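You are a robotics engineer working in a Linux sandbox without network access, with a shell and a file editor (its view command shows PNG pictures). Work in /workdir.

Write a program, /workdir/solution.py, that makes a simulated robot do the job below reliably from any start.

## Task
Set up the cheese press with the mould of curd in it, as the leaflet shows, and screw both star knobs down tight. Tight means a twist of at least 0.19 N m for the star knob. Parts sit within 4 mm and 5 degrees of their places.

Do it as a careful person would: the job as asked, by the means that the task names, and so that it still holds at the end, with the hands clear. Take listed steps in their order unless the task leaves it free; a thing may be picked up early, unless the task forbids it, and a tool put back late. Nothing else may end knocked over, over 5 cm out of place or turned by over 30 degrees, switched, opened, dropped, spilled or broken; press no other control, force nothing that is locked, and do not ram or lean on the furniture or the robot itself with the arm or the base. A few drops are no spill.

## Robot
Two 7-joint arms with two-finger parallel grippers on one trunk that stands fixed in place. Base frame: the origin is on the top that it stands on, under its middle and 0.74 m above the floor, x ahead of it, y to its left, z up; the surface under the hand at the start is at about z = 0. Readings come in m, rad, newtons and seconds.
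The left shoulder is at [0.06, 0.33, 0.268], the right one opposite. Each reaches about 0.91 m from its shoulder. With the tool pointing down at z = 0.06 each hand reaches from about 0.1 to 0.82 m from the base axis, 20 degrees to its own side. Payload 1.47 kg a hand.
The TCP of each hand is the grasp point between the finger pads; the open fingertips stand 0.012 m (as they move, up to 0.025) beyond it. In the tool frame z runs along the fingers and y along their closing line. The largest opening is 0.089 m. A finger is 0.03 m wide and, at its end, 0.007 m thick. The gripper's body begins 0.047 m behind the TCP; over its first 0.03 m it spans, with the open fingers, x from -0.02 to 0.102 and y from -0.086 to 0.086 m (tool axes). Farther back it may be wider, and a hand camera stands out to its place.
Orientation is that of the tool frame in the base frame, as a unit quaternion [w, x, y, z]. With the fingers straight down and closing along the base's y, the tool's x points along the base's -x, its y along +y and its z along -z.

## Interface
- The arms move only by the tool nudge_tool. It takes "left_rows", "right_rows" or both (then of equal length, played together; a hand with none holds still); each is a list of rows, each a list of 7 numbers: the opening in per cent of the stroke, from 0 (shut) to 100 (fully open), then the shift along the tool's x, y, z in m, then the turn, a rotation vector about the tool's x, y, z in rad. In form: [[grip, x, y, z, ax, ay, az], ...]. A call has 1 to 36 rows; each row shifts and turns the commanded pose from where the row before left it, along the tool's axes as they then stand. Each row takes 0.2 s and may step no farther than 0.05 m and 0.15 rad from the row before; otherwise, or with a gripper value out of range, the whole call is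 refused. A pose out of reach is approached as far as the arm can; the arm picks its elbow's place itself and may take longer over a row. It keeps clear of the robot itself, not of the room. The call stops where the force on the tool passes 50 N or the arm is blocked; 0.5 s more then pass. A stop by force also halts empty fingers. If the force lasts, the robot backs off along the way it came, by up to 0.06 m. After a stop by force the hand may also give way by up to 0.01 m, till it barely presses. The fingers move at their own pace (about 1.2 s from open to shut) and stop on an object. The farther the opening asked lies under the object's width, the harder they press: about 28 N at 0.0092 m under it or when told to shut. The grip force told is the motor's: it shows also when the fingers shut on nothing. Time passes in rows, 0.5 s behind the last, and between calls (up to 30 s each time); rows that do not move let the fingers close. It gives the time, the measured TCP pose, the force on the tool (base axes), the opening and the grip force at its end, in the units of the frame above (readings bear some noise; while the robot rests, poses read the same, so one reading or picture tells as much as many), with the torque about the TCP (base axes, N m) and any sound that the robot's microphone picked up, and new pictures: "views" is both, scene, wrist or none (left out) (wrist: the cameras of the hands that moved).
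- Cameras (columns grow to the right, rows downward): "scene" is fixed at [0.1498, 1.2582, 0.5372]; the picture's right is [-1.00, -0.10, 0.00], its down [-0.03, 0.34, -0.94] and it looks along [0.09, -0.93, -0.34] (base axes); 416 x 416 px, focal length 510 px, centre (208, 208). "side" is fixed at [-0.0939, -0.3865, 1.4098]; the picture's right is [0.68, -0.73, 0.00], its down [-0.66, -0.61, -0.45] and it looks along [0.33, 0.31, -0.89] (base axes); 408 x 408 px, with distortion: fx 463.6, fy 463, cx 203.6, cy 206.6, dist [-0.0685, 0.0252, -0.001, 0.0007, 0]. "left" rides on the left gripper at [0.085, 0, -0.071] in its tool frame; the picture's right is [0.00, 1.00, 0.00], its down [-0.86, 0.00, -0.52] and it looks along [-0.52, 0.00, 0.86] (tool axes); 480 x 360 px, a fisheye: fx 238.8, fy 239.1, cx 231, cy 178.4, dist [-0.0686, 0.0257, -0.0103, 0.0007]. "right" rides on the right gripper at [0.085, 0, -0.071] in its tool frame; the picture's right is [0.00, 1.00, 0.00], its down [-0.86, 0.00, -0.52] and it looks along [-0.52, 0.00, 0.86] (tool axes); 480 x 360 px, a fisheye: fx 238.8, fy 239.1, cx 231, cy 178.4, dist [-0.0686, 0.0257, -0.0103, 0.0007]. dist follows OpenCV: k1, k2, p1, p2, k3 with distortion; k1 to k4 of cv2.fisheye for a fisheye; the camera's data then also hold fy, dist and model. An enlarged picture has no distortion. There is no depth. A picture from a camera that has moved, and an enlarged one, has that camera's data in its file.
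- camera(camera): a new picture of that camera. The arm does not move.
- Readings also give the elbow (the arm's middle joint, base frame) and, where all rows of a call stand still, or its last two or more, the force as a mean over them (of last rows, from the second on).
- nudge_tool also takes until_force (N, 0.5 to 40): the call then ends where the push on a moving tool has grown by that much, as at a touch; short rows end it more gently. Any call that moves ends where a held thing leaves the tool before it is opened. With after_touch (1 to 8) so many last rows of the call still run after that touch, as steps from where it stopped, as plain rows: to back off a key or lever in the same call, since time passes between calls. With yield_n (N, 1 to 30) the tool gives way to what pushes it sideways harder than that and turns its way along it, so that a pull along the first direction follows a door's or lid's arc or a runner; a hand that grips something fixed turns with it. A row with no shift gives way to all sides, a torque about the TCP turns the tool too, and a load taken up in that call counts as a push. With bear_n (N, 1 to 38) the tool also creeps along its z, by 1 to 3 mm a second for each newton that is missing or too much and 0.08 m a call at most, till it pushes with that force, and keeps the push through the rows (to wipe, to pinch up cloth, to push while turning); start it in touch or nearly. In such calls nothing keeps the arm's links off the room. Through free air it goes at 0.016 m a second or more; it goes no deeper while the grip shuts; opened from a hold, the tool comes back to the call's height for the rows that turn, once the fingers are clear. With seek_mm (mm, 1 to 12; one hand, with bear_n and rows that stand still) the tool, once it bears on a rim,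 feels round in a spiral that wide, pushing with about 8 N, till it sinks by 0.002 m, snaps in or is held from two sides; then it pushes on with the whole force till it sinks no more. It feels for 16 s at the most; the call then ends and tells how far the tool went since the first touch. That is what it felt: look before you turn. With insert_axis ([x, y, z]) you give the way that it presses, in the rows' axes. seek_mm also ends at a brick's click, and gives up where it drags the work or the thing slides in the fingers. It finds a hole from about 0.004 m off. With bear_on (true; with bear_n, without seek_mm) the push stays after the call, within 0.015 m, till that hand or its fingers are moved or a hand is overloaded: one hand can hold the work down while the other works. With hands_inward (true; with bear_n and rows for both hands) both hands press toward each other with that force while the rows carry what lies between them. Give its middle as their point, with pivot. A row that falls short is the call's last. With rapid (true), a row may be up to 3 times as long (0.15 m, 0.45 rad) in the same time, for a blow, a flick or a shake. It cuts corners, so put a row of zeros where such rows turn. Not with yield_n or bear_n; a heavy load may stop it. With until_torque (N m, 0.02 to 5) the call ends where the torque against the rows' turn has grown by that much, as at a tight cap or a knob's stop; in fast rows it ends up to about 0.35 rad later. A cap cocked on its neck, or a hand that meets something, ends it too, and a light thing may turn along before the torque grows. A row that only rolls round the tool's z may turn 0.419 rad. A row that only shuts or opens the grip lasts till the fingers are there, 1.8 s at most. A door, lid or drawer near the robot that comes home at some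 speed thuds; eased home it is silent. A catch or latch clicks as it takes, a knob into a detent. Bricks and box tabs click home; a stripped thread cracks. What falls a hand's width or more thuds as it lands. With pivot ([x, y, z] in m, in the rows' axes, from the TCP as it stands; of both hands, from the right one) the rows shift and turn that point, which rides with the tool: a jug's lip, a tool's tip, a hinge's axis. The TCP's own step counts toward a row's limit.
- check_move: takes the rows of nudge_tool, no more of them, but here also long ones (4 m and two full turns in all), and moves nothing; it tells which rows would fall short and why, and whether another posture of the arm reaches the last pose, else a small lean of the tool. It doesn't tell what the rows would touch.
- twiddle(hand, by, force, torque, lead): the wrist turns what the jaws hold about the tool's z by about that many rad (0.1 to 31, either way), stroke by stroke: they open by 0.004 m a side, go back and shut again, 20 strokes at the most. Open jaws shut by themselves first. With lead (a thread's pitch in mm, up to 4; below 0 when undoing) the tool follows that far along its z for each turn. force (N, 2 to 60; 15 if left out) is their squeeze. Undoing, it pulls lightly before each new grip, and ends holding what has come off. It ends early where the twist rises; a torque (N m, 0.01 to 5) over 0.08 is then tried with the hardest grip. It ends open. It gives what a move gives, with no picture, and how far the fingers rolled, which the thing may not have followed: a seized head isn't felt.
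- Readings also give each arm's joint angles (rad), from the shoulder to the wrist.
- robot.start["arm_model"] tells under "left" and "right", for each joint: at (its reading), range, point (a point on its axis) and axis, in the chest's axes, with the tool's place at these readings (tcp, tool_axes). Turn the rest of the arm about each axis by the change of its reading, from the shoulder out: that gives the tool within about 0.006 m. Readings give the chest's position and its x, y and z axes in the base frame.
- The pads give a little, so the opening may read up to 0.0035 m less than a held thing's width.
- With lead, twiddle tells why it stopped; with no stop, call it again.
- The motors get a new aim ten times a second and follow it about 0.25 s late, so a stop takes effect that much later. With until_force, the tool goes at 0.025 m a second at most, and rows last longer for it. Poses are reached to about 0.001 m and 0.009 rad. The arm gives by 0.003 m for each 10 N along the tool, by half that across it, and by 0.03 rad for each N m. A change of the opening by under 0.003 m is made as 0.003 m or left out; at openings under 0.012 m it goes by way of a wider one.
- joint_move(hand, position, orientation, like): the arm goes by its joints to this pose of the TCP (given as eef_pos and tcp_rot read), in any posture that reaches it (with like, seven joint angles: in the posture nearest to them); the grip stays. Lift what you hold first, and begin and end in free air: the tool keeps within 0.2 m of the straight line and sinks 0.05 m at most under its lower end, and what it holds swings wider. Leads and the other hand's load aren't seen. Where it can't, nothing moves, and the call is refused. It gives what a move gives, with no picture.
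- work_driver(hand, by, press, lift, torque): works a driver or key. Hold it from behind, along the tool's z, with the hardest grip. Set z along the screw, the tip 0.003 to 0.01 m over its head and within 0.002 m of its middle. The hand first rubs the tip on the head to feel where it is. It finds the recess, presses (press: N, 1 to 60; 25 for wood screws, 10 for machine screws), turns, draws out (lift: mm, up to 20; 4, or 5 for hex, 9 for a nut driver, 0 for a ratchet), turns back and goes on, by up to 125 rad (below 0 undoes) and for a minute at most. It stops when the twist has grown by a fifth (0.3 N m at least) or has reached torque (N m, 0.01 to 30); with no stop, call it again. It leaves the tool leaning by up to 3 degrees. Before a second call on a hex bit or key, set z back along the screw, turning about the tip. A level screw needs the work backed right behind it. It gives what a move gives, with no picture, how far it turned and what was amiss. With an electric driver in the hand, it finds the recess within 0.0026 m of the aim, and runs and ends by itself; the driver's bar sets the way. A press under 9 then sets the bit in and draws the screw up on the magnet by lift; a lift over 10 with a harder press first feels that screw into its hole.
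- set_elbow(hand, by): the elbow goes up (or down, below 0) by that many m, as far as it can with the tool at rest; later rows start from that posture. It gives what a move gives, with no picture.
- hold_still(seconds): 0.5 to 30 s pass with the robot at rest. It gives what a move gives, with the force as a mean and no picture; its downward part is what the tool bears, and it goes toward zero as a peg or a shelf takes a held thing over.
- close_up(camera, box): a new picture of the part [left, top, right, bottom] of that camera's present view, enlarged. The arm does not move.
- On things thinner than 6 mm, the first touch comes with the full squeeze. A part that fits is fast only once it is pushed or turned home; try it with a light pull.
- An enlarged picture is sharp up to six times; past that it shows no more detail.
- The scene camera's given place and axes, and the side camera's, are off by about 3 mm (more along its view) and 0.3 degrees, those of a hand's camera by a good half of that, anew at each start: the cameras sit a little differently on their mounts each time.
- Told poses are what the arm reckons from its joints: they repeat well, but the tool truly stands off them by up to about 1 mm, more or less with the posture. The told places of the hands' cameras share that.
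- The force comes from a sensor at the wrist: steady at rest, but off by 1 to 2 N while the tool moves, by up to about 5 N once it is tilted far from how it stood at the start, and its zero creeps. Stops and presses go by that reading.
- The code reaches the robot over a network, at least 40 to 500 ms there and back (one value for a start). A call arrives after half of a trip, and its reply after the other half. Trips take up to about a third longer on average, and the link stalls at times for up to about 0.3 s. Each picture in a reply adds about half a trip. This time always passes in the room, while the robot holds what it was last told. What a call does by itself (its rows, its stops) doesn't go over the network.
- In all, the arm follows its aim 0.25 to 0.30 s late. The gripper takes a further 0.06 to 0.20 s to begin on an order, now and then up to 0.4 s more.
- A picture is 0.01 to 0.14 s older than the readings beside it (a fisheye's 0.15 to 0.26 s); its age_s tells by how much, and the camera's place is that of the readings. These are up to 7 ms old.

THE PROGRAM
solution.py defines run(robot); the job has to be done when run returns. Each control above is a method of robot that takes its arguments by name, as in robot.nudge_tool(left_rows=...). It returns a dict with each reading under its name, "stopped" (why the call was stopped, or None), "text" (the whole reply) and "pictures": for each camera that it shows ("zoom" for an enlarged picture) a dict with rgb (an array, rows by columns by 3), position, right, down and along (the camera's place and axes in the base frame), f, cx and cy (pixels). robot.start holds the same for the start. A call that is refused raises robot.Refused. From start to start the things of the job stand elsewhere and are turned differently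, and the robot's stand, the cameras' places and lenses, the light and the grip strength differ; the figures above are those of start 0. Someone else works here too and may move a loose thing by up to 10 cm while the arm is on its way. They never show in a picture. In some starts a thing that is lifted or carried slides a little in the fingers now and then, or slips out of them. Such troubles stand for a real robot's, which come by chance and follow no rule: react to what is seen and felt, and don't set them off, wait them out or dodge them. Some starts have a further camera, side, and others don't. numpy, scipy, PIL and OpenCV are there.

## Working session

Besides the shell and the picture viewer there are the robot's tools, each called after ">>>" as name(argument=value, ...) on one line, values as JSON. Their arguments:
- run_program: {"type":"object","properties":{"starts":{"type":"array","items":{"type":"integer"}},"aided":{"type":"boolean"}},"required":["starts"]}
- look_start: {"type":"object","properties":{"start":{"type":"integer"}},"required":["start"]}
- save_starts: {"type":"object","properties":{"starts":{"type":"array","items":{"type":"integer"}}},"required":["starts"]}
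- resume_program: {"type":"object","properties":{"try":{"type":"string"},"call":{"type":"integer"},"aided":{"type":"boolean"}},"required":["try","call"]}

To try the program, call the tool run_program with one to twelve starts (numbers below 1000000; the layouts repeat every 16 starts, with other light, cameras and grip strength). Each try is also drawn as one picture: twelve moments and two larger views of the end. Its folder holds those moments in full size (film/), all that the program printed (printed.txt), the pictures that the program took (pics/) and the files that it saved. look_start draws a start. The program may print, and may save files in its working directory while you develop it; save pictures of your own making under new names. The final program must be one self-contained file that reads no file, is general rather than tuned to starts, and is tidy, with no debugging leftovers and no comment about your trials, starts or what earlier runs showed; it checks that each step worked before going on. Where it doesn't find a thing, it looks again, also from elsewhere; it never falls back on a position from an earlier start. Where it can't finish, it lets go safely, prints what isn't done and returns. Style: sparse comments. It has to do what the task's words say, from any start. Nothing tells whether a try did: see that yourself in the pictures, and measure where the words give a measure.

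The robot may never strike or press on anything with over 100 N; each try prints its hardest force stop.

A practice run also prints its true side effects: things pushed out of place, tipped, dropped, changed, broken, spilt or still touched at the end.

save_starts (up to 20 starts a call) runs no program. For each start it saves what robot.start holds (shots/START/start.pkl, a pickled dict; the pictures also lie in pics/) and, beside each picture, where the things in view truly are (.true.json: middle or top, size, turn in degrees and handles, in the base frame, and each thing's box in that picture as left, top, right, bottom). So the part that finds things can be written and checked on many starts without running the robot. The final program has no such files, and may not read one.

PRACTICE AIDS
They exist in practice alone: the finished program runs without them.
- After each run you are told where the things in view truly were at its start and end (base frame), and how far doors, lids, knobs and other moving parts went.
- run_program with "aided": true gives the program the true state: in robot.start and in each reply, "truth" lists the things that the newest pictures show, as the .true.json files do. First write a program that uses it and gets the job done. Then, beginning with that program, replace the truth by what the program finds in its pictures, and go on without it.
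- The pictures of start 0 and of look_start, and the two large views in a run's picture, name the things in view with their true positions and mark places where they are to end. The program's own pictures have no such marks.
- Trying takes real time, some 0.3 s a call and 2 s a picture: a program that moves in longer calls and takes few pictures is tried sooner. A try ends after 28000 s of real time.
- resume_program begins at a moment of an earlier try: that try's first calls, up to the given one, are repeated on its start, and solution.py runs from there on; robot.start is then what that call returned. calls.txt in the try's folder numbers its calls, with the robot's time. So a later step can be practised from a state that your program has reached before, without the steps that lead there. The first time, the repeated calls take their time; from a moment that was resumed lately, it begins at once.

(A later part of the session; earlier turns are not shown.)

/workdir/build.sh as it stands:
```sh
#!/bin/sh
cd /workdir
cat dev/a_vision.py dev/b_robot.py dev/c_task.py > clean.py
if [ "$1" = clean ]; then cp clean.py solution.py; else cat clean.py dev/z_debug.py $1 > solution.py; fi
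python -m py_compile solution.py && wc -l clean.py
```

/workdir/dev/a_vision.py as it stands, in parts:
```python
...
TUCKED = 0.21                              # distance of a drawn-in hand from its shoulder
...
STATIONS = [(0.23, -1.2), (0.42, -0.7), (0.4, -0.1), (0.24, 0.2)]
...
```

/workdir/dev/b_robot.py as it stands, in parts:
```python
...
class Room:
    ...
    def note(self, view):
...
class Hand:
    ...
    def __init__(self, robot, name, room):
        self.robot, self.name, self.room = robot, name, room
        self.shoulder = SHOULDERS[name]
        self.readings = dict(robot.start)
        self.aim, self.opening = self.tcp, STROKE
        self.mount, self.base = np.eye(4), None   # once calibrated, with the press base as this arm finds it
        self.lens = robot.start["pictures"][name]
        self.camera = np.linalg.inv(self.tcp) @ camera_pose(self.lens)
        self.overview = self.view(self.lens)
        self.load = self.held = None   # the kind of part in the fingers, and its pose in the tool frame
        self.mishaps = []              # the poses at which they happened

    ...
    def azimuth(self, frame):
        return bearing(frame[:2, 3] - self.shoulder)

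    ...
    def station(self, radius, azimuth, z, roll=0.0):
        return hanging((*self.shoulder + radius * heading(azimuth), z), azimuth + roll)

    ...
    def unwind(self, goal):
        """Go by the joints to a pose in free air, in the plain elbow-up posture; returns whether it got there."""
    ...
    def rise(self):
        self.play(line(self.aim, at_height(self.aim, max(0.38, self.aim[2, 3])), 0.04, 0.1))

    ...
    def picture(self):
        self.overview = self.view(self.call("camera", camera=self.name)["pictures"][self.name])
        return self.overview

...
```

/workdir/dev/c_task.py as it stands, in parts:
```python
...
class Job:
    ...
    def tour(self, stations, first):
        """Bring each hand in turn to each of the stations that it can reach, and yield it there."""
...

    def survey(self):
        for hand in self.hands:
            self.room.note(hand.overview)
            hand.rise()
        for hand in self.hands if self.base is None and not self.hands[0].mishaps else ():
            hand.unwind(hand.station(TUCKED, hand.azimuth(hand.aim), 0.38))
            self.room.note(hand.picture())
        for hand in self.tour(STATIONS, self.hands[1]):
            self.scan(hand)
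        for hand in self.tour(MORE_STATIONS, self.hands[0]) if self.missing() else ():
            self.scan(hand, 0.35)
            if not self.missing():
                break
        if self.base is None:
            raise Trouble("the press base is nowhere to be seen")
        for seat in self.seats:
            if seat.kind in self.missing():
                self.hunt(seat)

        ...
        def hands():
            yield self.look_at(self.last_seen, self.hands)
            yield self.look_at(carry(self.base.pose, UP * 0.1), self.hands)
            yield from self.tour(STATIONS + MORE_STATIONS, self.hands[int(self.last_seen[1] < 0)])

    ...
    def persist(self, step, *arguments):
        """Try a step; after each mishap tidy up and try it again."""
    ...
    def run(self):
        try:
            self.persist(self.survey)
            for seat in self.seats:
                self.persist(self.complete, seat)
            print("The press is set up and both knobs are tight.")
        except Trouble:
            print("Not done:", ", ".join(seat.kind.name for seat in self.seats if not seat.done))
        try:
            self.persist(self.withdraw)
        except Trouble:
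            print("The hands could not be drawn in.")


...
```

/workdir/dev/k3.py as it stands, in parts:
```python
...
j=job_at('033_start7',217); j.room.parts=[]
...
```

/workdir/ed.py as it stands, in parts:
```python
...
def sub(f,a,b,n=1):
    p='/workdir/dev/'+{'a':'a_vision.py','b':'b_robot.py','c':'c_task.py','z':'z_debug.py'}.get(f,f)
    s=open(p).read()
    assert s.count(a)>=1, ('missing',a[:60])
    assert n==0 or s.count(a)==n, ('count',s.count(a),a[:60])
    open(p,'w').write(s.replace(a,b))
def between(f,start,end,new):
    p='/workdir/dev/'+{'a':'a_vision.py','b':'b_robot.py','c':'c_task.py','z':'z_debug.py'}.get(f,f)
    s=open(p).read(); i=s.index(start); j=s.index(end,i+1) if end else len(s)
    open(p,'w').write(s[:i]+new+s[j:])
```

```bash
cd /workdir && sed -n 235,310p dev/c_task.py; cat dev/z_debug.py; cat st.py; cat ed.py
```

```text
        frames, merits = breed(views, kind, rest[None], 0.003, 0.0005, level=True)
        free = np.mean([agreement(view, kind, found[None], 0.00025)[0] for view in views])
        alone = self.room.vacant(carry(found, kind.middle)[:2], np.hypot(kind.extent, kind.height / 2) + 0.005)
        found = frames[0] if alone or merits[0] > 0.75 * free else found
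        if found[2, 2] > 0.9999:
            return standing(found[:2, 3], found[2, 3], part_yaw(found))
        return found if kind.period else found @ standing((0, 0), 0, bearing(-found[2]))

    def hunt(self, seat):
        """Find a part that has been dropped or moved, however it lies."""
        def hands():
            yield self.look_at(self.last_seen, self.hands)
            yield self.look_at(carry(self.base.pose, UP * 0.1), self.hands)
            yield from self.tour(STATIONS + MORE_STATIONS, self.hands[int(self.last_seen[1] < 0)])

        kind = seat.kind
        found = next((f for f in (self.probe(hand, seat) for hand in hands() if hand) if f is not None), None)
        if found is None:
            raise Trouble(f"the {kind.name} is nowhere to be seen")
        part, place = Part(kind, found), seat.place(self.base.pose)
        pushed = [p for p in self.room.parts if p.kind is kind and not p.placed and apart(p.pose, found) < 1.5 * kind.radius]
        self.room.parts = [p for p in self.room.parts if p not in pushed] + [part]
        self.room.note(self.hands[0].overview)
        if kind is not KNOB and part.upright and apart(found, place) < 0.004 and abs(found[2, 3] - seat.z) < 0.004:
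            part.pose, part.placed, seat.part, seat.done = at_height(found, seat.z), True, part, True

    def calibrate(self, hand):
        """Find how the camera sits on the hand and where the press stands, from several views of a post's end."""
        post = min(self.posts, key=lambda p: hand.radius(p.pose))
        self.use(hand).opening = 0.03
        rays, eyes, guess = [], [], post.pose
        for roll, back, height in CALIBRATION_VIEWS:
            goal = hanging(carry(post.pose, UP * (POST_TOP + height)), hand.azimuth(post.pose) + roll) @ pose((-back, 0, 0))
            poses = hand.route(goal) if hand.spare(goal) > 0 else None
            if poses:
                hand.follow(poses + [goal])
                found, share, view = hand.sight(POST, guess, 0.01)
                if share > 0.45:
                    guess = found
                    rays.append(view.local(carry(found, UP * POST_TOP)))
                    eyes.append(view.told)
        if len(rays) < 4:
            raise Trouble("the post is not seen from enough sides")

        def misses(x):
            mount, top = pose(x[:3], turn(x[3:6])), (*x[6:], POST_TOP)
            seen = np.array([carry(np.linalg.inv(eye @ mount), top) for eye in eyes])
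            off = seen[:, :2] - np.array(rays)[:, :2] * (seen[:, 2] / np.array(rays)[:, 2])[:, None]
            return np.r_[off.ravel() / 0.00015, x[:3] / 0.003, x[3:6] / 0.006]

        x = least_squares(misses, np.r_[np.zeros(6), guess[:2, 3]], loss="soft_l1", x_scale=0.001).x
        hand.mount, shift = pose(x[:3], turn(x[3:6])), pose((*x[6:] - post.pose[:2, 3], 0))
        for part in (self.base, *self.posts):
            part.pose = shift @ part.pose
        hand.base = self.base.pose

    # -- taking

    def grasps(self, hand, part):
        """Ways for a hand to take a part, as (cost, grip), the best first."""
        ways = []
        for work, way in grips(part):
            grasp = part.pose @ way
            strain = hand.strain(grasp, hover(grasp)) if grasp[2, 2] < -0.3 else np.inf
            if strain < 100:
                balls = hand.balls([backed(grasp, d) for d in (0, 0.02, 0.04, 0.07, 0.12)], wide(part.kind) + 0.004)
                crowding = self.room.crowding(balls, [part])
                if crowding < 50:
                    ways.append((work + crowding + strain + 0.1 * abs(hand.roll(grasp)), way))
        return sorted(ways, key=lambda way: way[0])

    def reach_for(self, hand, part, ways):
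        """Bring a hand over a part in the first of these ways that it can; returns that way, or None."""
        self.use(hand).opening = wide(part.kind)
        hand.lift_elbow()
        for _, way in ways[:8]:


# ================= DEV ONLY
import pickle, time, traceback, functools
np.set_printoptions(precision=4, suppress=True, linewidth=200)
_n = [0]; _T = [0.0]; _calls = [0]; _quiet = [0]
def log(*a): print(f"[{_calls[0]} {_T[0]:.0f}s]", *a)
def _p(f): return np.r_[f[:3, 3] * 1000, np.degrees(part_yaw(f)), np.degrees(tilt(f))].round(2)
_match = match
def match(view, kind, guess, spans, tool=None):
    f, s = _match(view, kind, guess, spans, tool)
    if view.picture.get("model") != "fisheye" and not (tool is not None and spans[0] > 0.002 and s < 0.5):
        _n[0] += 1
        img = np.ascontiguousarray(view.picture["rgb"]).copy()
        o = kind.outline(carry(np.linalg.inv(f), view.eye))
        for u in view.pixels(carry(f, o[:, :3])):
            if np.abs(u).max() < 2000: cv2.circle(img, (int(u[0] * 16), int(u[1] * 16)), 12, (0, 255, 0), -1, cv2.LINE_AA, 4)
        cv2.putText(img, f"{_n[0]} c{_calls[0]} {kind.name} {s:.2f}", (4, 20), 0, 0.6, (255, 255, 0), 2)
        cv2.imwrite(f"ov_{_n[0]:03d}.jpg", img[..., ::-1])
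        _M.append(dict(n=_n[0], call=_calls[0], kind=kind.name, guess=guess, spans=spans, tool=tool, told=view.told, frame=view.frame, found=f, share=s))
        log("match", _n[0], kind.name, f"{s:.2f}", _p(f), "d", ((f - guess)[:3, 3] * 1000 @ (np.eye(3) if tool is None else tool[:3, :3])).round(2))
    return f, s
_M = []
class _Spy:
    def __init__(s, r): s._r = r; s.start = r.start; s.Refused = r.Refused
    def __getattr__(s, k):
        def f(**a):
            _calls[0] += 1
            try: r = getattr(s._r, k)(**a)
            except s.Refused as e: log("REFUSED", k, str(e)[:150]); raise
            _T[0] = r.get("t", _T[0])
            if r.get("stopped"): "by as much as was asked" in r["stopped"] or log("STOP", k, r["stopped"])
            if k == "check_move" and "every row" not in r["text"]: log("check:", r["text"][:260])
            if k in ("twiddle",) or "sound" in r.get("text", "") or "heard" in r.get("text", ""): log("TEXT", r["text"][:700].replace("\n", " | "))
            return r
        return f
def _trace(cls, name, after):
    g = getattr(cls, name)
    @functools.wraps(g)
    def f(self, *a, **k):
        r = g(self, *a, **k); after(self, r, *a, **k); return r
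    setattr(cls, name, f)
def _err(h): return f"err {((h.tcp - h.aim)[:3, 3] * 1000).round(1)} rot {(rotvec(h.tcp[:3, :3] @ h.aim[:3, :3].T) * 1000).round(0)} F {np.array(h.read('wrist_force'))} w {h.read('grip_width')} gf {h.read('grasp_force')}"
_trace(Hand, "play", lambda h, r, *a, **k: r == SHORT and log("SHORT", h.name, _p(h.tcp), "for", _p(a[0][-1]), h.read("joint angles")))
_trace(Hand, "settle", lambda h, r, g: log("settle", _err(h)))
_trace(Hand, "feel", lambda h, r, *a: log("feel", r, "foot", _p(h.tcp @ h.held) if h.load else _p(h.tcp), _err(h)))
_trace(Hand, "fingers", lambda h, r, o: log("fingers", round(o, 4), _err(h)))
_g = Hand.lift_elbow
def _le(h):
    a, c = np.array(h.read("joint angles")), _calls[0]; _g(h)
    if c != _calls[0]: log("elbow", a, np.array(h.read("joint angles")), _err(h))
Hand.lift_elbow = _le
_trace(Hand, "unwind", lambda h, r, g: log("unwind", h.name, np.array(h.read("joint angles"))))
_trace(Job, "scan", lambda j, r, h, *a: log("scan", h.name, _p(h.tcp), "missing", [k.name for k in j.missing()]))
_trace(Job, "calibrate", lambda j, r, h: log("mount", h.name, h.mount[:3, 3] * 1000, rotvec(h.mount[:3, :3]) * 1000))
_trace(Job, "take", lambda j, r, h, p, w: log("TOOK", h.name, p.kind.name, "lean", round(np.degrees(np.arctan2(h.held[0, 2], -h.held[2, 2]))), "held", h.held[:3, 3] * 1000, "q", np.array(h.read("joint angles"))))
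_trace(Job, "inspect", lambda j, r, h: log("held", r, h.held[:3, 3] * 1000, "axis", h.held[:3, 2], _err(h)))
_trace(Job, "fit", lambda j, r, h, s: log("=== FITTED", s.kind.name, _p(s.part.pose), "rel base", (np.linalg.inv(j.base.pose) @ s.part.pose)[:3, 3] * 1000))
_trace(Job, "tighten", lambda j, r, h, z: log("TIGHT", r, h.read("torque"), z))
_trace(Job, "hunt", lambda j, r, s: log("HUNTED", s.kind.name, _p(j.room.parts[-1].pose), "axis", j.room.parts[-1].pose[:3, 2], "seated", s.done))
_trace(Job, "set_down", lambda j, r, h, t: log("SET DOWN", _p(h.tcp), np.array(h.read("joint angles"))))
_trace(Hand, "route", lambda h, r, g: log("route", h.name, h.load and h.load.name, "to", _p(g), r and (len(r), [int(p[2, 3] * 1000) for p in r[::max(1, len(r) // 8)]])) if h.load or not r else None)
def _draw(view, kind, f, text, colour=(0, 255, 0)):
    img = np.ascontiguousarray(view.picture["rgb"]).copy()
    for g in f:
        e, s = kind.contours(carry(np.linalg.inv(g), view.eye[None]), 1)
        for u in view.pixels(carry(g, e[0][s[0], :3])):
            if np.abs(u).max() < 2000: cv2.circle(img, (int(u[0] * 16), int(u[1] * 16)), 10, colour, -1, cv2.LINE_AA, 4)
    cv2.putText(img, text, (4, 20), 0, 0.55, (255, 255, 0), 2)
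    return img[..., ::-1]
_breed = breed
_B = []
def breed(views, kind, *a, **k):
    t = time.time(); f, m = _breed(views, kind, *a, **k); _n[0] += 1
    sh = [round(float(agreement(v, kind, f[:1], 0, 1)[1][0]), 2) for v in views]
    cv2.imwrite(f"ov_{_n[0]:03d}.jpg", np.hstack([cv2.resize(_draw(v, kind, f[:1], f"{_n[0]} c{_calls[0]} {m[0]:.2f} {sh}"), None, fx=360 / v.rgb.shape[0], fy=360 / v.rgb.shape[0]) for v in views]))
    log("breed", _n[0], kind.name, len(views), m[:4].round(2), sh, _p(f[0]), "axis", f[0][:3, 2].round(2), f"{time.time() - t:.1f}s")
    _B.append(dict(n=_n[0], kind=kind.name, views=[(v.picture, v.told, v.frame) for v in views], found=f[0]))
    return f, m
_STATE = None
def _state(j):
    P = j.room.parts
    return dict(call=_calls[0], bare=np.packbits(j.room.bare), parts=[(p.kind.name, p.pose, p.placed) for p in P], seats=[P.index(s.part) if s.part in P else None for s in j.seats], last_seen=j.last_seen,
              posts=[P.index(p) for p in [j.base, *j.posts]], hands=[dict(mount=h.mount, camera=h.camera, base=h.base, aim=h.aim, opening=h.opening, held=h.held, load=h.load and h.load.name) for h in j.hands])
def _save(j): j.base and pickle.dump(_state(j), open(f"state_{_calls[0]}.pkl", "wb"))
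def _restore(j, st):
    K = {k.name: k for k in [*STOCK, POST]}; _calls[0] = st["call"] + 3
    j.room.bare = np.unpackbits(st["bare"])[:j.room.bare.size].reshape(j.room.bare.shape) > 0
    P = j.room.parts = [Part(K[n], p, pl) for n, p, pl in st["parts"]]
    for s, i in zip(j.seats, st["seats"]): s.part = None if i is None else P[i]; s.done = i is not None
    j.base, *j.posts = [P[i] for i in st["posts"]]; j.last_seen = st["last_seen"]
    for h, d in zip(j.hands, st["hands"]): h.__dict__.update(d); h.overview = h.view(h.lens); h.load = d["load"] and K[d["load"]]
    j.room.note(j.hands[0].view(j.hands[0].lens)); j.survey = lambda: None
for _name in ("complete", "survey", "fetch", "recover", "hunt"): _trace(Job, _name, lambda j, r, *a: _save(j))
_init = Trouble.__init__
def _ti(self, *a): log("TROUBLE", *a); _init(self, *a)
Trouble.__init__ = _ti
def run(robot):
    spy = _Spy(robot)
    if any(n not in robot.start.get("pictures", {}) or "arm_model" not in robot.start for n in SIDE):
        spy.start = dict(robot.hold_still(seconds=0.5)); spy.start["pictures"] = {n: robot.camera(camera=n)["pictures"][n] for n in SIDE}
    job = Job(spy)
    if _STATE: _restore(job, _STATE)
    import sys, io
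    out, sys.stdout = sys.stdout, open("log.txt", "w", buffering=1)
    try: job.run()
    except Exception: traceback.print_exc(file=sys.stdout)
    log("end"); sys.stdout = out
    for l in open("log.txt"):
        if l.startswith("Mishap") or "### " in l or "Error" in l or "HUNTED" in l or l.startswith(("Not done", "The ")): print(l.strip()[:130])
    pickle.dump(_M, open("matches.pkl", "wb")); pickle.dump(_B, open("breeds.pkl", "wb"))
    r = job.room
    if r.to_wall is not None:
        img = np.dstack([(r.to_leaflet < 0) * 255, r.bare * 160, (r.to_wall < 0) * 255]).astype(np.uint8)
        cv2.imwrite("room.png", img.transpose(1, 0, 2)[::-1, ::-1])
import sys,glob,re
for f in sorted(glob.glob(f'/workdir/runs/{sys.argv[1]}*/log.txt')):
    L=open(f).read()
    print(f.split('/')[-2], 'took',L.count('TOOK'),'down',L.count('SET DOWN'),'tight',re.findall(r'TIGHT (\w+) \[.*?, .*?, (.*?)\] (\S+)',L),'misses',len(re.findall(r'feel True foot',L)),'stops',re.findall(r'STOP \w+ stopped in row \d+ \(\w+ hand\): (.{0,40})',L.replace('the torque grew','').replace('STOP nudge_tool stopped in row','STOP x stopped in row')) and [s for s in re.findall(r'STOP .*?\): (.{0,40})',L) if 'torque' not in s and 'left the tool' not in s])
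import sys
def sub(f,a,b,n=1):
    p='/workdir/dev/'+{'a':'a_vision.py','b':'b_robot.py','c':'c_task.py','z':'z_debug.py'}.get(f,f)
    s=open(p).read()
    assert s.count(a)>=1, ('missing',a[:60])
    assert n==0 or s.count(a)==n, ('count',s.count(a),a[:60])
    open(p,'w').write(s.replace(a,b))
def between(f,start,end,new):
    p='/workdir/dev/'+{'a':'a_vision.py','b':'b_robot.py','c':'c_task.py','z':'z_debug.py'}.get(f,f)
    s=open(p).read(); i=s.index(start); j=s.index(end,i+1) if end else len(s)
    open(p,'w').write(s[:i]+new+s[j:])
```

```bash
cd /workdir && cat dev/a_vision.py
```

```text
"""Set up the cheese press as its leaflet shows and screw both star knobs tight.

Poses are 4x4 matrices in the base frame; a part's pose is that of the middle of its foot.
"""
from dataclasses import dataclass
from functools import cached_property

import cv2
import numpy as np
from scipy.optimize import least_squares
from scipy.spatial.transform import Rotation

UP = np.array([0.0, 0.0, 1.0])
SIDE = {"left": 1, "right": -1}
SHOULDERS = {name: np.array([0.06, 0.33 * side]) for name, side in SIDE.items()}
FEET = [(np.zeros(2), 0.055)] + [(xy, 0.063) for xy in SHOULDERS.values()]
STROKE, PAD, WRIST = 0.089, 0.015, 0.247   # full opening, half a pad's width, wrist behind the TCP
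ROLL_LIMIT, SWEEP = 2.7, 4 * np.pi / 3     # of the wrist either way, and of one stroke on a knob
TIGHT = 0.29                               # twist to reach on a knob, with a margin over the 0.19 asked
ATTEMPTS = 8
LEANS = np.radians((-32, 70))              # of the tool, with which a part can be stood on the table
LIFT = 0.018                               # of a part just taken, back along the tool
TUCKED = 0.21                              # distance of a drawn-in hand from its shoulder

# Places to look from, as distance from the shoulder and azimuth (outward is positive).
STATIONS = [(0.23, -1.2), (0.42, -0.7), (0.4, -0.1), (0.24, 0.2)]
MORE_STATIONS = [(0.23, -1.6), (0.36, -1.1), (0.25, -0.6), (0.52, -0.7), (0.5, -0.3), (0.45, 0.3), (0.25, 0.9)]
# Roll of the wrist, and the TCP's distance behind and above the post's end.
CALIBRATION_VIEWS = [(-1.9, 0.075, 0.06), (-1.9, 0.0, 0.06), (0.0, 0.0, 0.06), (0.0, 0.075, 0.06),
                     (0.0, 0.04, 0.13), (1.9, 0.075, 0.06), (1.9, 0.0, 0.06)]
SHORT = "it fell short"
CHANCE = np.random.default_rng(0)


class Trouble(Exception):
    """A step went wrong and may be tried again."""


# ---------------------------------------------------------------- geometry

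def wrap(angle, period=2 * np.pi):
    return (angle + period / 2) % period - period / 2


def turn(vector):
    return Rotation.from_rotvec(vector).as_matrix()


def rotvec(matrix):
    return Rotation.from_matrix(matrix).as_rotvec()


def pose(position=(0, 0, 0), axes=np.eye(3)):
    result = np.eye(4)
    result[:3, :3], result[:3, 3] = axes, position
    return result


def standing(xy, z=0.0, yaw=0.0):
    return pose((xy[0], xy[1], z), turn(UP * yaw))


def hanging(position, yaw, lean=0.0):
    """Tool pointing down with its camera toward yaw; a positive lean raises the camera."""
    return pose(position, turn(UP * yaw) @ np.diag([1, -1, -1]) @ turn((0, lean, 0)))


def raised(frame, by):
    return pose(UP * by) @ frame


def backed(frame, by):
    return frame @ pose((0, 0, -by))


def at_height(frame, z):
    return raised(frame, z - frame[2, 3])


def carry(frame, points):
    """Points of a frame, or of each of several frames, in the base frame."""
    shift = frame[:3, 3] if frame.ndim == 2 else frame[:, None, :3, 3]
    return np.asarray(points) @ np.swapaxes(frame[..., :3, :3], -1, -2) + shift


def bearing(vector):
    return np.arctan2(vector[1], vector[0])


def heading(angle):
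    return np.array([np.cos(angle), np.sin(angle)])


def part_yaw(frame):
    return bearing(frame[:, 0])


def tool_yaw(frame):
    return bearing(frame[:, 1]) + np.pi / 2


def tilt(frame):
    return np.arccos(min(1.0, abs(frame[2, 2])))


def apart(a, b):
    return np.linalg.norm(a[:2, 3] - b[:2, 3])


def corner_distance(a, b):
    """Signed distance to a corner, from the signed distances to its two sides."""
    return np.hypot(np.maximum(a, 0), np.maximum(b, 0)) + np.minimum(np.maximum(a, b), 0)


def line(start, end, step, spin):
    """Poses from start to end, no more than step and spin apart."""
    shift, twist = end[:3, 3] - start[:3, 3], rotvec(end[:3, :3] @ start[:3, :3].T)
    count = int(max(np.linalg.norm(shift) / step, np.linalg.norm(twist) / spin)) + 1
    return [pose(start[:3, 3] + t * shift, turn(t * twist) @ start[:3, :3]) for t in np.arange(1, count + 1) / count]


# ---------------------------------------------------------------- the parts

def ring(radius, z, count=48, x=0.0, lobes=0.0):
    """Edge points, each followed by its tangent."""
    a = np.linspace(0, 2 * np.pi, count, endpoint=False)
    r, dr = radius + lobes * np.cos(6 * a), -6 * lobes * np.sin(6 * a)
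    c, s = np.cos(a), np.sin(a)
    tangent = np.c_[dr * c - r * s, dr * s + r * c, 0 * a]
    return np.c_[x + r * c, r * s, z + 0 * a, tangent / np.hypot(r, dr)[:, None]]


def rectangle(half_x, half_y, z, spacing):
    edges = []
    for sign in (1, -1):
        for x in np.arange(spacing / 2 - half_x, half_x, spacing):
            edges.append((x, sign * half_y, z, -sign, 0, 0))
        for y in np.arange(spacing / 2 - half_y, half_y, spacing):
            edges.append((sign * half_x, y, z, 0, sign, 0))
    return np.array(edges)


@dataclass(eq=False)
class Kind:
    name: str
    stack: list                 # its sections, as (radius, bottom, top)
    edges: np.ndarray           # upper edges
    paint: str = ""
    face: float = 0.0           # height of the face that shows the paint
    half: tuple = (0.0, 0.0)    # half sides, for the rectangular parts
    period: float = 0.0         # turn after which it looks the same; 0 if round
    skirt: np.ndarray = None    # lower edges; on the near side they stand in for a rounded top's
    shaft: tuple = None         # heights between which its flanks are seen
    hollow: tuple = None        # radius and floor of a vessel's inside
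    bore: float = 0.0           # radius of the hole in its foot
    rests: tuple = (0, 90)      # tilts, in degrees, at which it can lie on the table
    reversible: bool = False    # alike at both ends
    width: float = 0.0          # between the pads
    tips: float = 0.0           # height of the fingertips in the grasp
    floor: float = 0.002        # lowest height that a pad's corner may take
    offset: tuple = (0.0, 0.0)  # of the grasp from the part's axis, in tool x and y

    def __post_init__(self):
        self.radius, low, high = max(self.stack)
        self.height, self.waist = self.stack[-1][2], (low + high) / 2
        self.middle = UP * self.height / 2
        self.extent = np.hypot(*self.half) + self.radius
        self.blur = min(self.extent, 0.04) / 5
        rims = [self.edges, rectangle(*self.half, 0, 0.006) if any(self.half) else ring(self.stack[0][0], 0, 64)]
        rims += [ring(self.bore, 0, 24)] if self.bore else []
        self.rims = np.vstack(rims + ([] if self.skirt is None else [self.skirt]))

    def distance(self, frame, points):
        """Level distance of points from the part's footprint."""
        x, y = np.moveaxis((points[..., :2] - frame[:2, 3]) @ frame[:2, :2], -1, 0)
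        return corner_distance(np.abs(x) - self.half[0], np.abs(y) - self.half[1]) - self.radius

    def depth(self, points):
        """Signed distance from its surface of points in the part's own frame."""
        x, y, z = np.moveaxis(points, -1, 0)
        level = corner_distance(np.abs(x) - self.half[0], np.abs(y) - self.half[1])
        solid = np.min([corner_distance(level - r, np.maximum(low - z, z - high)) for r, low, high in self.stack], 0)
        return np.maximum(solid, -corner_distance(level - self.hollow[0], self.hollow[1] - z)) if self.hollow else solid

    def contours(self, eyes, stride):
        """Rims and flanks for each of several eyes anywhere round the part, and whether each is in sight."""
        edges = [np.broadcast_to(self.rims[::stride], (len(eyes), *self.rims[::stride].shape))]
        for radius, low, high in [] if any(self.half) else self.stack:
            spread = np.arccos(np.minimum(1, radius / np.hypot(*eyes.T[:2])))[:, None, None] * [[-1], [1]]
            heights = np.linspace(low, high, 3 + int(20 * (high - low) / self.height / stride))[1:-1]
            a, z = np.broadcast_arrays(bearing(eyes.T)[:, None, None] + spread, heights)
            edges.append(np.stack([radius * np.cos(a), radius * np.sin(a), z, 0 * a, 0 * a, 0 * a + 1], -1).reshape(len(eyes), -1, 6))
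        edges = np.concatenate(edges, 1).astype(np.float32)
        rays = eyes[:, None].astype(np.float32) - edges[..., :3]
        rays /= np.linalg.norm(rays, axis=2, keepdims=True)
        return edges, np.all([self.depth(edges[..., :3] + d * rays) > -0.0006 for d in (0.002, 0.007, 0.018)], 0)

    def outline(self, eye):
        """The edges that are seen from an eye above, in the part's own frame."""
        edges = [self.edges]
        if self.skirt is not None:
            sight = eye - self.skirt[:, :3]
            facing = (np.cross(self.skirt[:, 3:], UP) * sight).sum(1) / np.linalg.norm(sight, axis=1)
            edges = [self.edges[facing < 0.1], self.skirt[(facing > 0.1) & (self.skirt[:, :2] @ eye[:2] > 0)]]
        if self.shaft:
            spread = np.arccos(min(1.0, self.radius / np.linalg.norm(eye[:2])))
            for a in (bearing(eye) - spread, bearing(eye) + spread):
                edges.append([(*self.radius * heading(a), z, *UP) for z in np.linspace(*self.shaft, 10)])
        return np.vstack(edges)


POST_X, POST_TOP, PITCH = 0.088, 0.222, 0.0015
POST = Kind("post", [(0.005, 0, POST_TOP)], ring(0.004, POST_TOP), shaft=(0.213, 0.2205))
BASE = Kind("press base", [(0, 0, 0.034)], np.r_[rectangle(0.12, 0.082, 0.034, 0.008), ring(0.063, 0.034)],
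            "wood", 0.034, half=(0.12, 0.082), period=np.pi)
DISH = Kind("whey dish", [(0.062, 0, 0.024)], np.r_[ring(0.062, 0.024, 64), ring(0.059, 0.024, 64)],
            "steel", 0.016, hollow=(0.059, 0.004), rests=(0, 180), width=0.005, tips=0.011, floor=0.008, offset=(0.0, 0.0595))
MOULD = Kind("curd mould", [(0.05, 0, 0.074)], np.r_[ring(0.05, 0.074, 64), ring(0.047, 0.074, 64)],
             "cream", 0.066, hollow=(0.047, 0.05), rests=(0, 90, 180), width=0.005, tips=0.054, floor=0.054, offset=(0.0, 0.0473))
FOLLOWER = Kind("follower disc", [(0.046, 0, 0.014), (0.009, 0.014, 0.038)], np.r_[ring(0.046, 0.014, 72), ring(0.007, 0.038, 24)],
                "wood", 0.014, rests=(0, 147), width=0.018, tips=0.017, floor=0.0165)
PUSHER = Kind("pusher block", [(0.025, 0, 0.052), (0.004, 0.052, 0.063)], np.r_[ring(0.025, 0.052, 64), ring(0.003, 0.063, 16)],
              "brown", 0.052, bore=0.0105, width=0.05, tips=0.013)
BAR = Kind("press bar", [(0, 0, 0.018)],
           np.vstack([rectangle(0.112, 0.018, 0.018, 0.006)] + [ring(0.0058, 0.018, 24, x) for x in (-POST_X, 0, POST_X)]),
           "wood", 0.018, half=(0.112, 0.018), period=np.pi, reversible=True, width=0.036, tips=0.003, offset=(0.033, 0.0))
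SPRING = Kind("press spring", [(0.011, 0, 0.036)], np.r_[ring(0.011, 0.036), ring(0.006, 0.036, 32)],
              "red", 0.03, bore=0.006, reversible=True, width=0.022, tips=0.004)
WASHER = Kind("thrust washer", [(0.015, 0, 0.009)], np.r_[ring(0.015, 0.009), ring(0.0055, 0.009, 32)],
              "brass", 0.008, bore=0.0055, rests=(0, 0, 90), reversible=True, width=0.03, tips=0.002)
KNOB = Kind("star knob", [(0.012, 0, 0.013), (0.02, 0.013, 0.0275)], ring(0.019, 0.0268, 96, lobes=0.00295),
            "black", 0.025, period=np.pi / 3, skirt=ring(0.019, 0.013, 96, lobes=0.00295), bore=0.005,
            rests=(0, 62, 90, 180), width=0.038, tips=0.008)
STOCK = {BASE: 1, BAR: 1, MOULD: 1, DISH: 1, FOLLOWER: 1, PUSHER: 1, SPRING: 2, WASHER: 2, KNOB: 2}

# Ranges of log red/blue, log red/green and log brightness, each relative to the table top.
PAINTS = {
    "table": [((-9, 0.25), (-9, 0.14), (-9, 0.7))],
    "wood": [((0.78, 1.4), (0.3, 0.56), (-0.05, 9))],
    "steel": [((0.28, 0.78), (0.12, 0.42), (-0.5, 9))],
    "cream": [((0.45, 0.9), (0.1, 0.36), (0.15, 9))],
    "brown": [((0.52, 1.5), (0.27, 0.78), (-1.0, 0.15))],
    "red": [((0.75, 9), (0.68, 9), (-9, 9))],
    "brass": [((0.8, 9), (0.15, 0.75), (-9, 9)), ((0.35, 9), (0.1, 0.75), (0.55, 9))],
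    "black": [((0.25, 0.8), (0.1, 0.42), (-9, -0.3))],
}


# ---------------------------------------------------------------- vision

def remap(image, pixels):
    flat = pixels.reshape(-1, 2).astype(np.float32)
    block = np.pad(flat, ((0, -len(flat) % 1024), (0, 0))).reshape(-1, 1024, 2)
    values = cv2.remap(image, block, None, cv2.INTER_LINEAR, borderMode=cv2.BORDER_CONSTANT)
    return values.reshape(len(block) * 1024, -1)[:len(flat)].reshape(*pixels.shape[:-1], -1)


def grid(low, high, cell, z=0.0):
    x, y = np.meshgrid(*(np.arange(a, b, cell) for a, b in zip(low, high)))
    return np.dstack([x, y, 0 * x + z])


def camera_pose(picture):
    return pose(picture["position"], turn(rotvec(np.array([picture["right"], picture["down"], picture["along"]]).T)))


class View:
    """A picture of a hand's camera; mount corrects the camera's told pose."""

    def __init__(self, picture, told, mount):
        self.picture, self.told, self.frame = picture, told, told @ mount
        self.rgb = np.asarray(picture["rgb"], np.float32)
        self.eye = self.frame[:3, 3]

    def local(self, points):
        return (points - self.eye) @ self.frame[:3, :3]

    def pixels(self, points):
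        pic, p = self.picture, self.local(points)
        if pic.get("model") == "fisheye":
            r = np.hypot(p[..., 0], p[..., 1]) + 1e-9
            a = np.arctan2(r, p[..., 2])
            scale = a * np.polyval([*pic["dist"][::-1], 1], a * a) / r
        else:
            scale = 1 / np.maximum(p[..., 2], 1e-6)
        return p[..., :2] * scale[..., None] * (pic["f"], pic.get("fy", pic["f"])) + (pic["cx"], pic["cy"])

    def inside(self, pixels, margin=2):
        return ((pixels > margin) & (pixels < np.array(self.rgb.shape[1::-1]) - 1 - margin)).all(-1)

    def shows(self, points):
        """Whether points are in the picture and not behind the open gripper."""
        x, y, z = np.moveaxis(self.local(points), -1, 0)
        free = (y < 0.13 * z) | ((y < 0.55 * z) & (np.abs(x) < 0.3 * z))
        return free & (np.hypot(x, y) < 1.4 * z) & self.inside(self.pixels(points))

    @cached_property
    def colours(self):
        logs = np.log(cv2.GaussianBlur(self.rgb, (0, 0), 0.7) + 4)
        return np.dstack([logs[..., 0] - logs[..., 2], logs[..., 0] - logs[..., 1],
                          np.log(np.exp(logs).mean(2))])

    @cached_property
    def table_colour(self):
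        points = grid((0.0, -0.6), (0.7, 0.7), 0.005)
        seen = remap(self.colours, self.pixels(points[self.shows(points)]))
        bluest = np.percentile(seen[:, 0], 15)
        return np.median(seen[seen[:, 0] < bluest + 0.1], axis=0)

    def painted(self, points, paint):
        colours = remap(self.colours, self.pixels(points)) - self.table_colour
        return np.max([np.clip(0.5 + np.minimum(colours - box[:, 0], box[:, 1] - colours) / 0.1, 0, 1).min(-1)
                       for box in np.array(PAINTS[paint])], axis=0)

    def gradients(self, sigma):
        smooth = cv2.GaussianBlur(self.rgb, (0, 0), sigma)
        return [cv2.Sobel(smooth, cv2.CV_32F, *order, scale=sigma / 8) for order in ((1, 0), (0, 1))]

    @cached_property
    def slopes(self):
        return self.gradients(1.0)

    @cached_property
    def grain(self):
        gx, gy = self.slopes
        return np.sqrt(4 * np.median((gx * gx + gy * gy).sum(2)) + 2.0)

    def edge_field(self, sigma=1.0):
        """Edge direction as a doubled angle; unit length on clear edges."""
        gx, gy = self.gradients(sigma)
        xx, yy, xy = (gx * gx).sum(2), (gy * gy).sum(2), (gx * gy).sum(2)
        return np.dstack([xx - yy, 2 * xy]) / (xx + yy + np.float32(self.grain ** 2))[..., None]

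    def normals(self, points, tangents):
        along = self.pixels(points + 1e-4 * tangents) - self.pixels(points)
        return along[..., ::-1] * (1, -1) / (np.linalg.norm(along, axis=-1, keepdims=True) + 1e-12)

    def edge_offsets(self, pixels, normals, window):
        """Distance along each normal to the best edge within window, and that edge's weight."""
        steps = np.arange(-window, window + 0.1, 0.5)
        line = pixels[:, None] + steps[:, None] * normals[:, None]
        gx, gy = (remap(slope, line) for slope in self.slopes)
        strength = np.linalg.norm(gx * normals[:, None, :1] + gy * normals[:, None, 1:], axis=2)
        before, here, after = strength[:, :-2], strength[:, 1:-1], strength[:, 2:]
        merit = here * (here >= before) * (here > after) * np.exp(-(steps[1:-1] / window) ** 2)
        best = np.arange(len(pixels)), merit.argmax(1)
        bend = np.minimum(before[best] - 2 * here[best] + after[best], -1e-6)
        offsets = steps[1:-1][best[1]] + np.clip(0.25 * (before[best] - after[best]) / bend, -0.5, 0.5)
        weights = merit[best] ** 2 / (merit[best] ** 2 + 4 * self.grain ** 2)
        return offsets, weights * self.inside(pixels, window)


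def support(field, pixels, normals):
    """How well an edge field bears out edges with these normals, from -1 to 1."""
    edges, x, y = remap(field, pixels), normals[..., 0], normals[..., 1]
    return edges[..., 0] * (x * x - y * y) + edges[..., 1] * 2 * x * y


def match(view, kind, guess, spans, tool=None):
    """Fit a part's edges to a picture.

    spans: how far guess may be off along and about the base's axes, or those of the tool that holds it.
    Returns the pose and the share of the edges that the picture bears out.
    """
    spans = np.array(spans, float)
    outline = kind.outline(carry(np.linalg.inv(guess), view.eye))
    axes, pivot = (np.eye(3), carry(guess, UP * kind.height)) if tool is None else (tool[:3, :3], carry(tool, UP * 0.018))
    arms, tangents = carry(guess, outline[:, :3]) - pivot, outline[:, 3:] @ guess[:3, :3].T

    def moved(x):
        return (pivot + x[..., :3] @ axes.T)[..., None, :] + arms @ np.swapaxes(turn(x[..., 3:] @ axes.T), -1, -2)

    def normals_at(x):
        return view.normals(moved(x), tangents @ turn(axes @ x[3:]).T)

    lever = np.r_[1, 1, 1, [np.linalg.norm(np.cross(arms, axis), axis=1).max() for axis in axes.T]]
    per_metre = view.picture["f"] / view.local(pivot)[2]
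    cell = max(0.0004, 1.5 / per_metre)
    while np.prod(2 * np.round(spans * lever / cell) + 1) > 12000:
        cell *= 1.1
    ticks = [np.arange(-n, n + 1) * cell / arm for n, arm in zip(np.round(spans * lever / cell), lever)]
    field = cv2.GaussianBlur(view.edge_field(), (0, 0), max(0.7, 0.4 * cell * per_metre))
    best, x = -np.inf, None
    for spin in ticks[5]:
        trials = np.stack(np.meshgrid(*ticks[:5], [spin]), -1).reshape(-1, 6)
        scores = support(field, view.pixels(moved(trials)), normals_at(np.r_[np.zeros(5), spin])).mean(1)
        if scores.max() > best:
            best, x = scores.max(), trials[scores.argmax()]

    free = np.flatnonzero(spans)
    for window in np.round(np.geomspace(max(4.0, 1.3 * cell * per_metre), 3.0, 6)):
        pixels, normals = view.pixels(moved(x)), normals_at(x)
        offsets, weights = view.edge_offsets(pixels, normals, window)
        shifted = view.pixels(moved(x + 1e-6 * np.eye(6)[free]))
        jacobian = ((shifted - pixels) * normals).sum(-1).T / 1e-6
        prior, step = np.diag(9 / spans[free] ** 2), np.zeros(len(free))
        for _ in range(5):
            w = weights / (1 + ((offsets - jacobian @ step) / (window / 4)) ** 2)
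            step = np.linalg.solve((jacobian.T * w) @ jacobian + prior, (jacobian.T * w) @ offsets - prior @ x[free])
        x[free] += step

    shown = view.inside(view.pixels(moved(x)))
    borne = support(view.edge_field(), view.pixels(moved(x)), normals_at(x)) > 0.5
    found = pose(pivot + axes @ x[:3], turn(axes @ x[3:])) @ pose(-pivot) @ guess
    return found, (borne & shown).sum() / max(shown.sum(), 0.6 * len(shown))


def match_held(view, kind, tool, held):
    """Fit a part in the fingers, where it may have slid down or swung between the pads."""
    sag, swing, spin = 0.03 * bool(kind.offset[1]), 0.02 if kind is KNOB else 0.15, 0.015 * any(kind.half)
    found, share = match(view, kind, tool @ held, (0.001, 0.001, 0.001, sag, 0.02, spin), tool)
    for drop in np.arange(0, 0.026, 0.005):
        slid, better = match(view, kind, raised(tool @ held, -drop), (0.001, 0.001, 0.003, sag, swing, spin), tool)
        if better > share + 0.08:
            found, share = slid, better
    return found, share


def lug_bearing(view, dish):
    """Direction of one of the dish's six lugs: theirs are the only radial edges in it."""
    a, r = np.meshgrid(np.radians(np.arange(0, 360, 0.5)), np.linspace(0.05, 0.056, 7))
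    band = remap(view.rgb, view.pixels(carry(dish, np.dstack([r * np.cos(a), r * np.sin(a), 0 * a + 0.011]))))
    change = np.linalg.norm(np.roll(band, 2, 1) - np.roll(band, -2, 1), axis=2)
    change = change ** 2 / (change ** 2 + (4 * np.median(change) + 2) ** 2)
    return part_yaw(dish) + np.angle((change * np.exp(6j * a)).sum()) / 6


def candidates(view, kind, cell=0.002):
    """Scored guesses at a part on the table: its paint within its outline, and bare table round it."""
    points = grid(view.eye[:2] - 0.45, view.eye[:2] + 0.45, cell, kind.face)
    shown = view.shows(points)
    table = view.painted(points, "table")
    inner = (shown * (1 - table) * (0.5 + 0.5 * view.painted(points, kind.paint))).astype(np.float32)
    outer = (shown * table).astype(np.float32)
    size = (int((kind.extent + 0.015) / cell) + 0.1) * cell
    stencil = grid((-size, -size), (size + cell / 2, size + cell / 2), cell)
    best, yaws = np.zeros_like(inner), np.zeros_like(inner)
    for yaw in np.radians(np.arange(0, 180, 3)) if any(kind.half) else [0.0]:
        distance = kind.distance(standing((0, 0), 0, yaw), stencil)
        body, margin = distance < -0.002, (distance > 0.004) & (distance < 0.013)
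        score = cv2.filter2D(inner, -1, body / body.sum()) * cv2.filter2D(outer, -1, margin / margin.sum())
        yaws[score > best] = yaw
        best = np.maximum(best, score)
    found = []
    while len(found) < 6 and best.max() > 0.25:
        at = np.unravel_index(best.argmax(), best.shape)
        found.append((best[at], kind, standing(points[at], 0, yaws[at])))
        best[kind.distance(found[-1][2], points) < kind.radius + kind.half[1]] = 0
    return found


def about_middle(kind, axes, shifts):
    """Poses that turn a part about its middle and then shift it."""
    frames = np.tile(np.eye(4), (len(axes), 1, 1))
    frames[:, :3, :3], frames[:, :3, 3] = axes, shifts + kind.middle - axes @ kind.middle
    return frames


def tumbled(kind, places):
    """Random poses of a part with its middle at places; most lie as it can on a table."""
    count = len(places)
    angles = CHANCE.random((count, 3)) ** (1, 2, 1) * (360, 180, 360)
    resting = CHANCE.random(count) < 0.6
    angles[resting, 1], angles[resting, 2] = CHANCE.choice(kind.rests, resting.sum()), 90
    return about_middle(kind, Rotation.from_euler("ZYZ", angles, degrees=True).as_matrix(), places - kind.middle)


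def rested(kind, frame):
    """The pose turned to the nearest tilt at which the part can lie on a flat top."""
    angle, hinge = np.arccos(np.clip(frame[2, 2], -1, 1)), np.cross(frame[2, :3], UP) + (1e-9, 0, 0)
    rests = np.radians(kind.rests + (180,) * kind.reversible)
    change = rests[np.abs(rests - angle).argmin()] - angle
    return frame @ about_middle(kind, turn([change * hinge / np.linalg.norm(hinge)]), 0)[0]


def agreement(view, kind, frames, blur, stride=3):
    """How well a picture shows a part at each of these poses: a merit, and the share of its edges.

    The merit grows with edges that are borne out in all directions, and with its paint inside but not round it.
    """
    sigma = max(1.0, blur * view.picture["f"] / np.linalg.norm(np.median(frames[:, :3, 3], 0) - view.eye))
    field, merits, shares = view.edge_field(sigma), [], []
    halo = ring(1.15 * np.hypot(kind.extent, kind.height / 2), 0, 8)[:, :3] @ view.frame[:3, :3].T
    for some in np.array_split(frames, 1 + len(frames) // 2000):
        edges, seen = kind.contours(carry(np.linalg.inv(some), view.eye[None])[:, 0], stride)
        points = carry(some, edges[..., :3])
        seen &= view.shows(points)
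        normals = view.normals(points, carry(some, edges[..., 3:]) - some[:, None, :3, 3])
        borne = (support(field, view.pixels(points), normals) - 0.2) * seen
        one_sided = np.abs((np.maximum(borne, 0) * (normals @ (1, 1j)) ** 2).mean(1))
        inner = carry(some, 0.6 * kind.rims[::len(kind.rims) // 12, :3] + 0.4 * kind.middle)
        paint = (view.painted(inner, kind.paint) - view.painted(inner, "table")).mean(1)
        paint -= view.painted(carry(some, kind.middle[None]) + halo, kind.paint).mean(1)
        merits.append(borne.mean(1) - 0.6 * one_sided + 0.3 * paint)
        shares.append((borne > 0.3).sum(1) / np.maximum(seen.sum(1), 0.4 * seen.shape[1]))
    return np.concatenate(merits), np.concatenate(shares)


def breed(views, kind, frames, coarse, fine, chains=24, brood=40, level=False):
    """Improve the best of many poses by random steps that grow ever finer; level steps keep height and tilt.

    Returns the poses and their merits, the best first.
    """
    def merit(poses, blur):
        return np.mean([agreement(view, kind, poses, blur / 2)[0] for view in views], 0)

    frames = frames[np.argsort(-merit(frames, coarse))]
    looks = np.round(np.c_[carry(frames, kind.middle[None])[:, 0] / kind.extent, 1.5 * frames[:, :3, 2]])
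    frames = frames[np.sort(np.unique(looks, axis=0, return_index=True)[1])][:chains]
    levers = np.array([np.linalg.norm(np.cross(kind.rims[:, :3] - kind.middle, axis), axis=1).max() for axis in np.eye(3)])
    for blur in np.geomspace(coarse, fine, 14):
        steps = CHANCE.normal(0, 0.7 * blur, (len(frames), brood, 6)) / np.r_[1, 1, 1, levers]
        if level:
            up = frames[:, None, 2, :3]
            rise, swing = (up * (part * up).sum(2, keepdims=True) for part in np.split(steps, 2, 2))
            steps = np.dstack([steps[..., :3] - rise, swing + UP * steps[..., 5:]])
        flat = steps.reshape(-1, 6)
        merits = merit(np.repeat(frames, brood, 0) @ about_middle(kind, turn(flat[:, 3:]), flat[:, :3]), blur)
        best = np.argsort(-merits.reshape(-1, brood))[:, :5]
        step = np.take_along_axis(steps, best[..., None], 1).mean(1)
        frames = frames @ about_middle(kind, turn(step[:, 3:]), step[:, :3])
    merits = merit(frames, fine)
    return frames[np.argsort(-merits)], -np.sort(-merits)
```

```bash
cd /workdir && sed -n 305,325p dev/c_task.py && python - <<'E'
from ed import *
between('c','    def survey(self):','        for hand in self.tour(STATIONS, self.hands[1]):','''    def look_round(self):
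        """Draw the hands in, high up, and note where the table ends."""
        for hand in self.hands:
            self.room.note(hand.overview)
            hand.rise()
        for hand in self.hands:
            hand.unwind(hand.station(TUCKED, hand.azimuth(hand.aim), 0.38))
            self.room.note(hand.picture())

    def survey(self):
''')
sub('c','''            self.persist(self.survey)
''','''            self.persist(self.look_round)
            self.persist(self.survey)
''')
sub('b','        self.mishaps = []              # the poses at which they happened','        self.mishaps = []              # tool poses at which a step went wrong')
sub('z','j.survey = lambda: None','j.survey = j.look_round = lambda: None')
E
./build.sh
```

```text
    def reach_for(self, hand, part, ways):
        """Bring a hand over a part in the first of these ways that it can; returns that way, or None."""
        self.use(hand).opening = wide(part.kind)
        hand.lift_elbow()
        for _, way in ways[:8]:
            grasp = part.pose @ way
            poses = hand.route(hover(grasp))
            if poses and hand.reaches(poses + [grasp, backed(grasp, LIFT), raised(backed(grasp, LIFT), 0.04)]):
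                hand.follow(poses)
                return way
        return None

    def take(self, hand, part, way):
        kind = part.kind
        self.last_seen = part.pose[:3, 3]
        self.room.parts.remove(part)
        if part.upright:
            found, share, view = hand.sight(kind, part.pose, 0.012, np.pi / 6 if kind is KNOB else 0.06)
            if share < 0.45:
                raise Trouble(f"the {kind.name} has moved")
1612 clean.py
```

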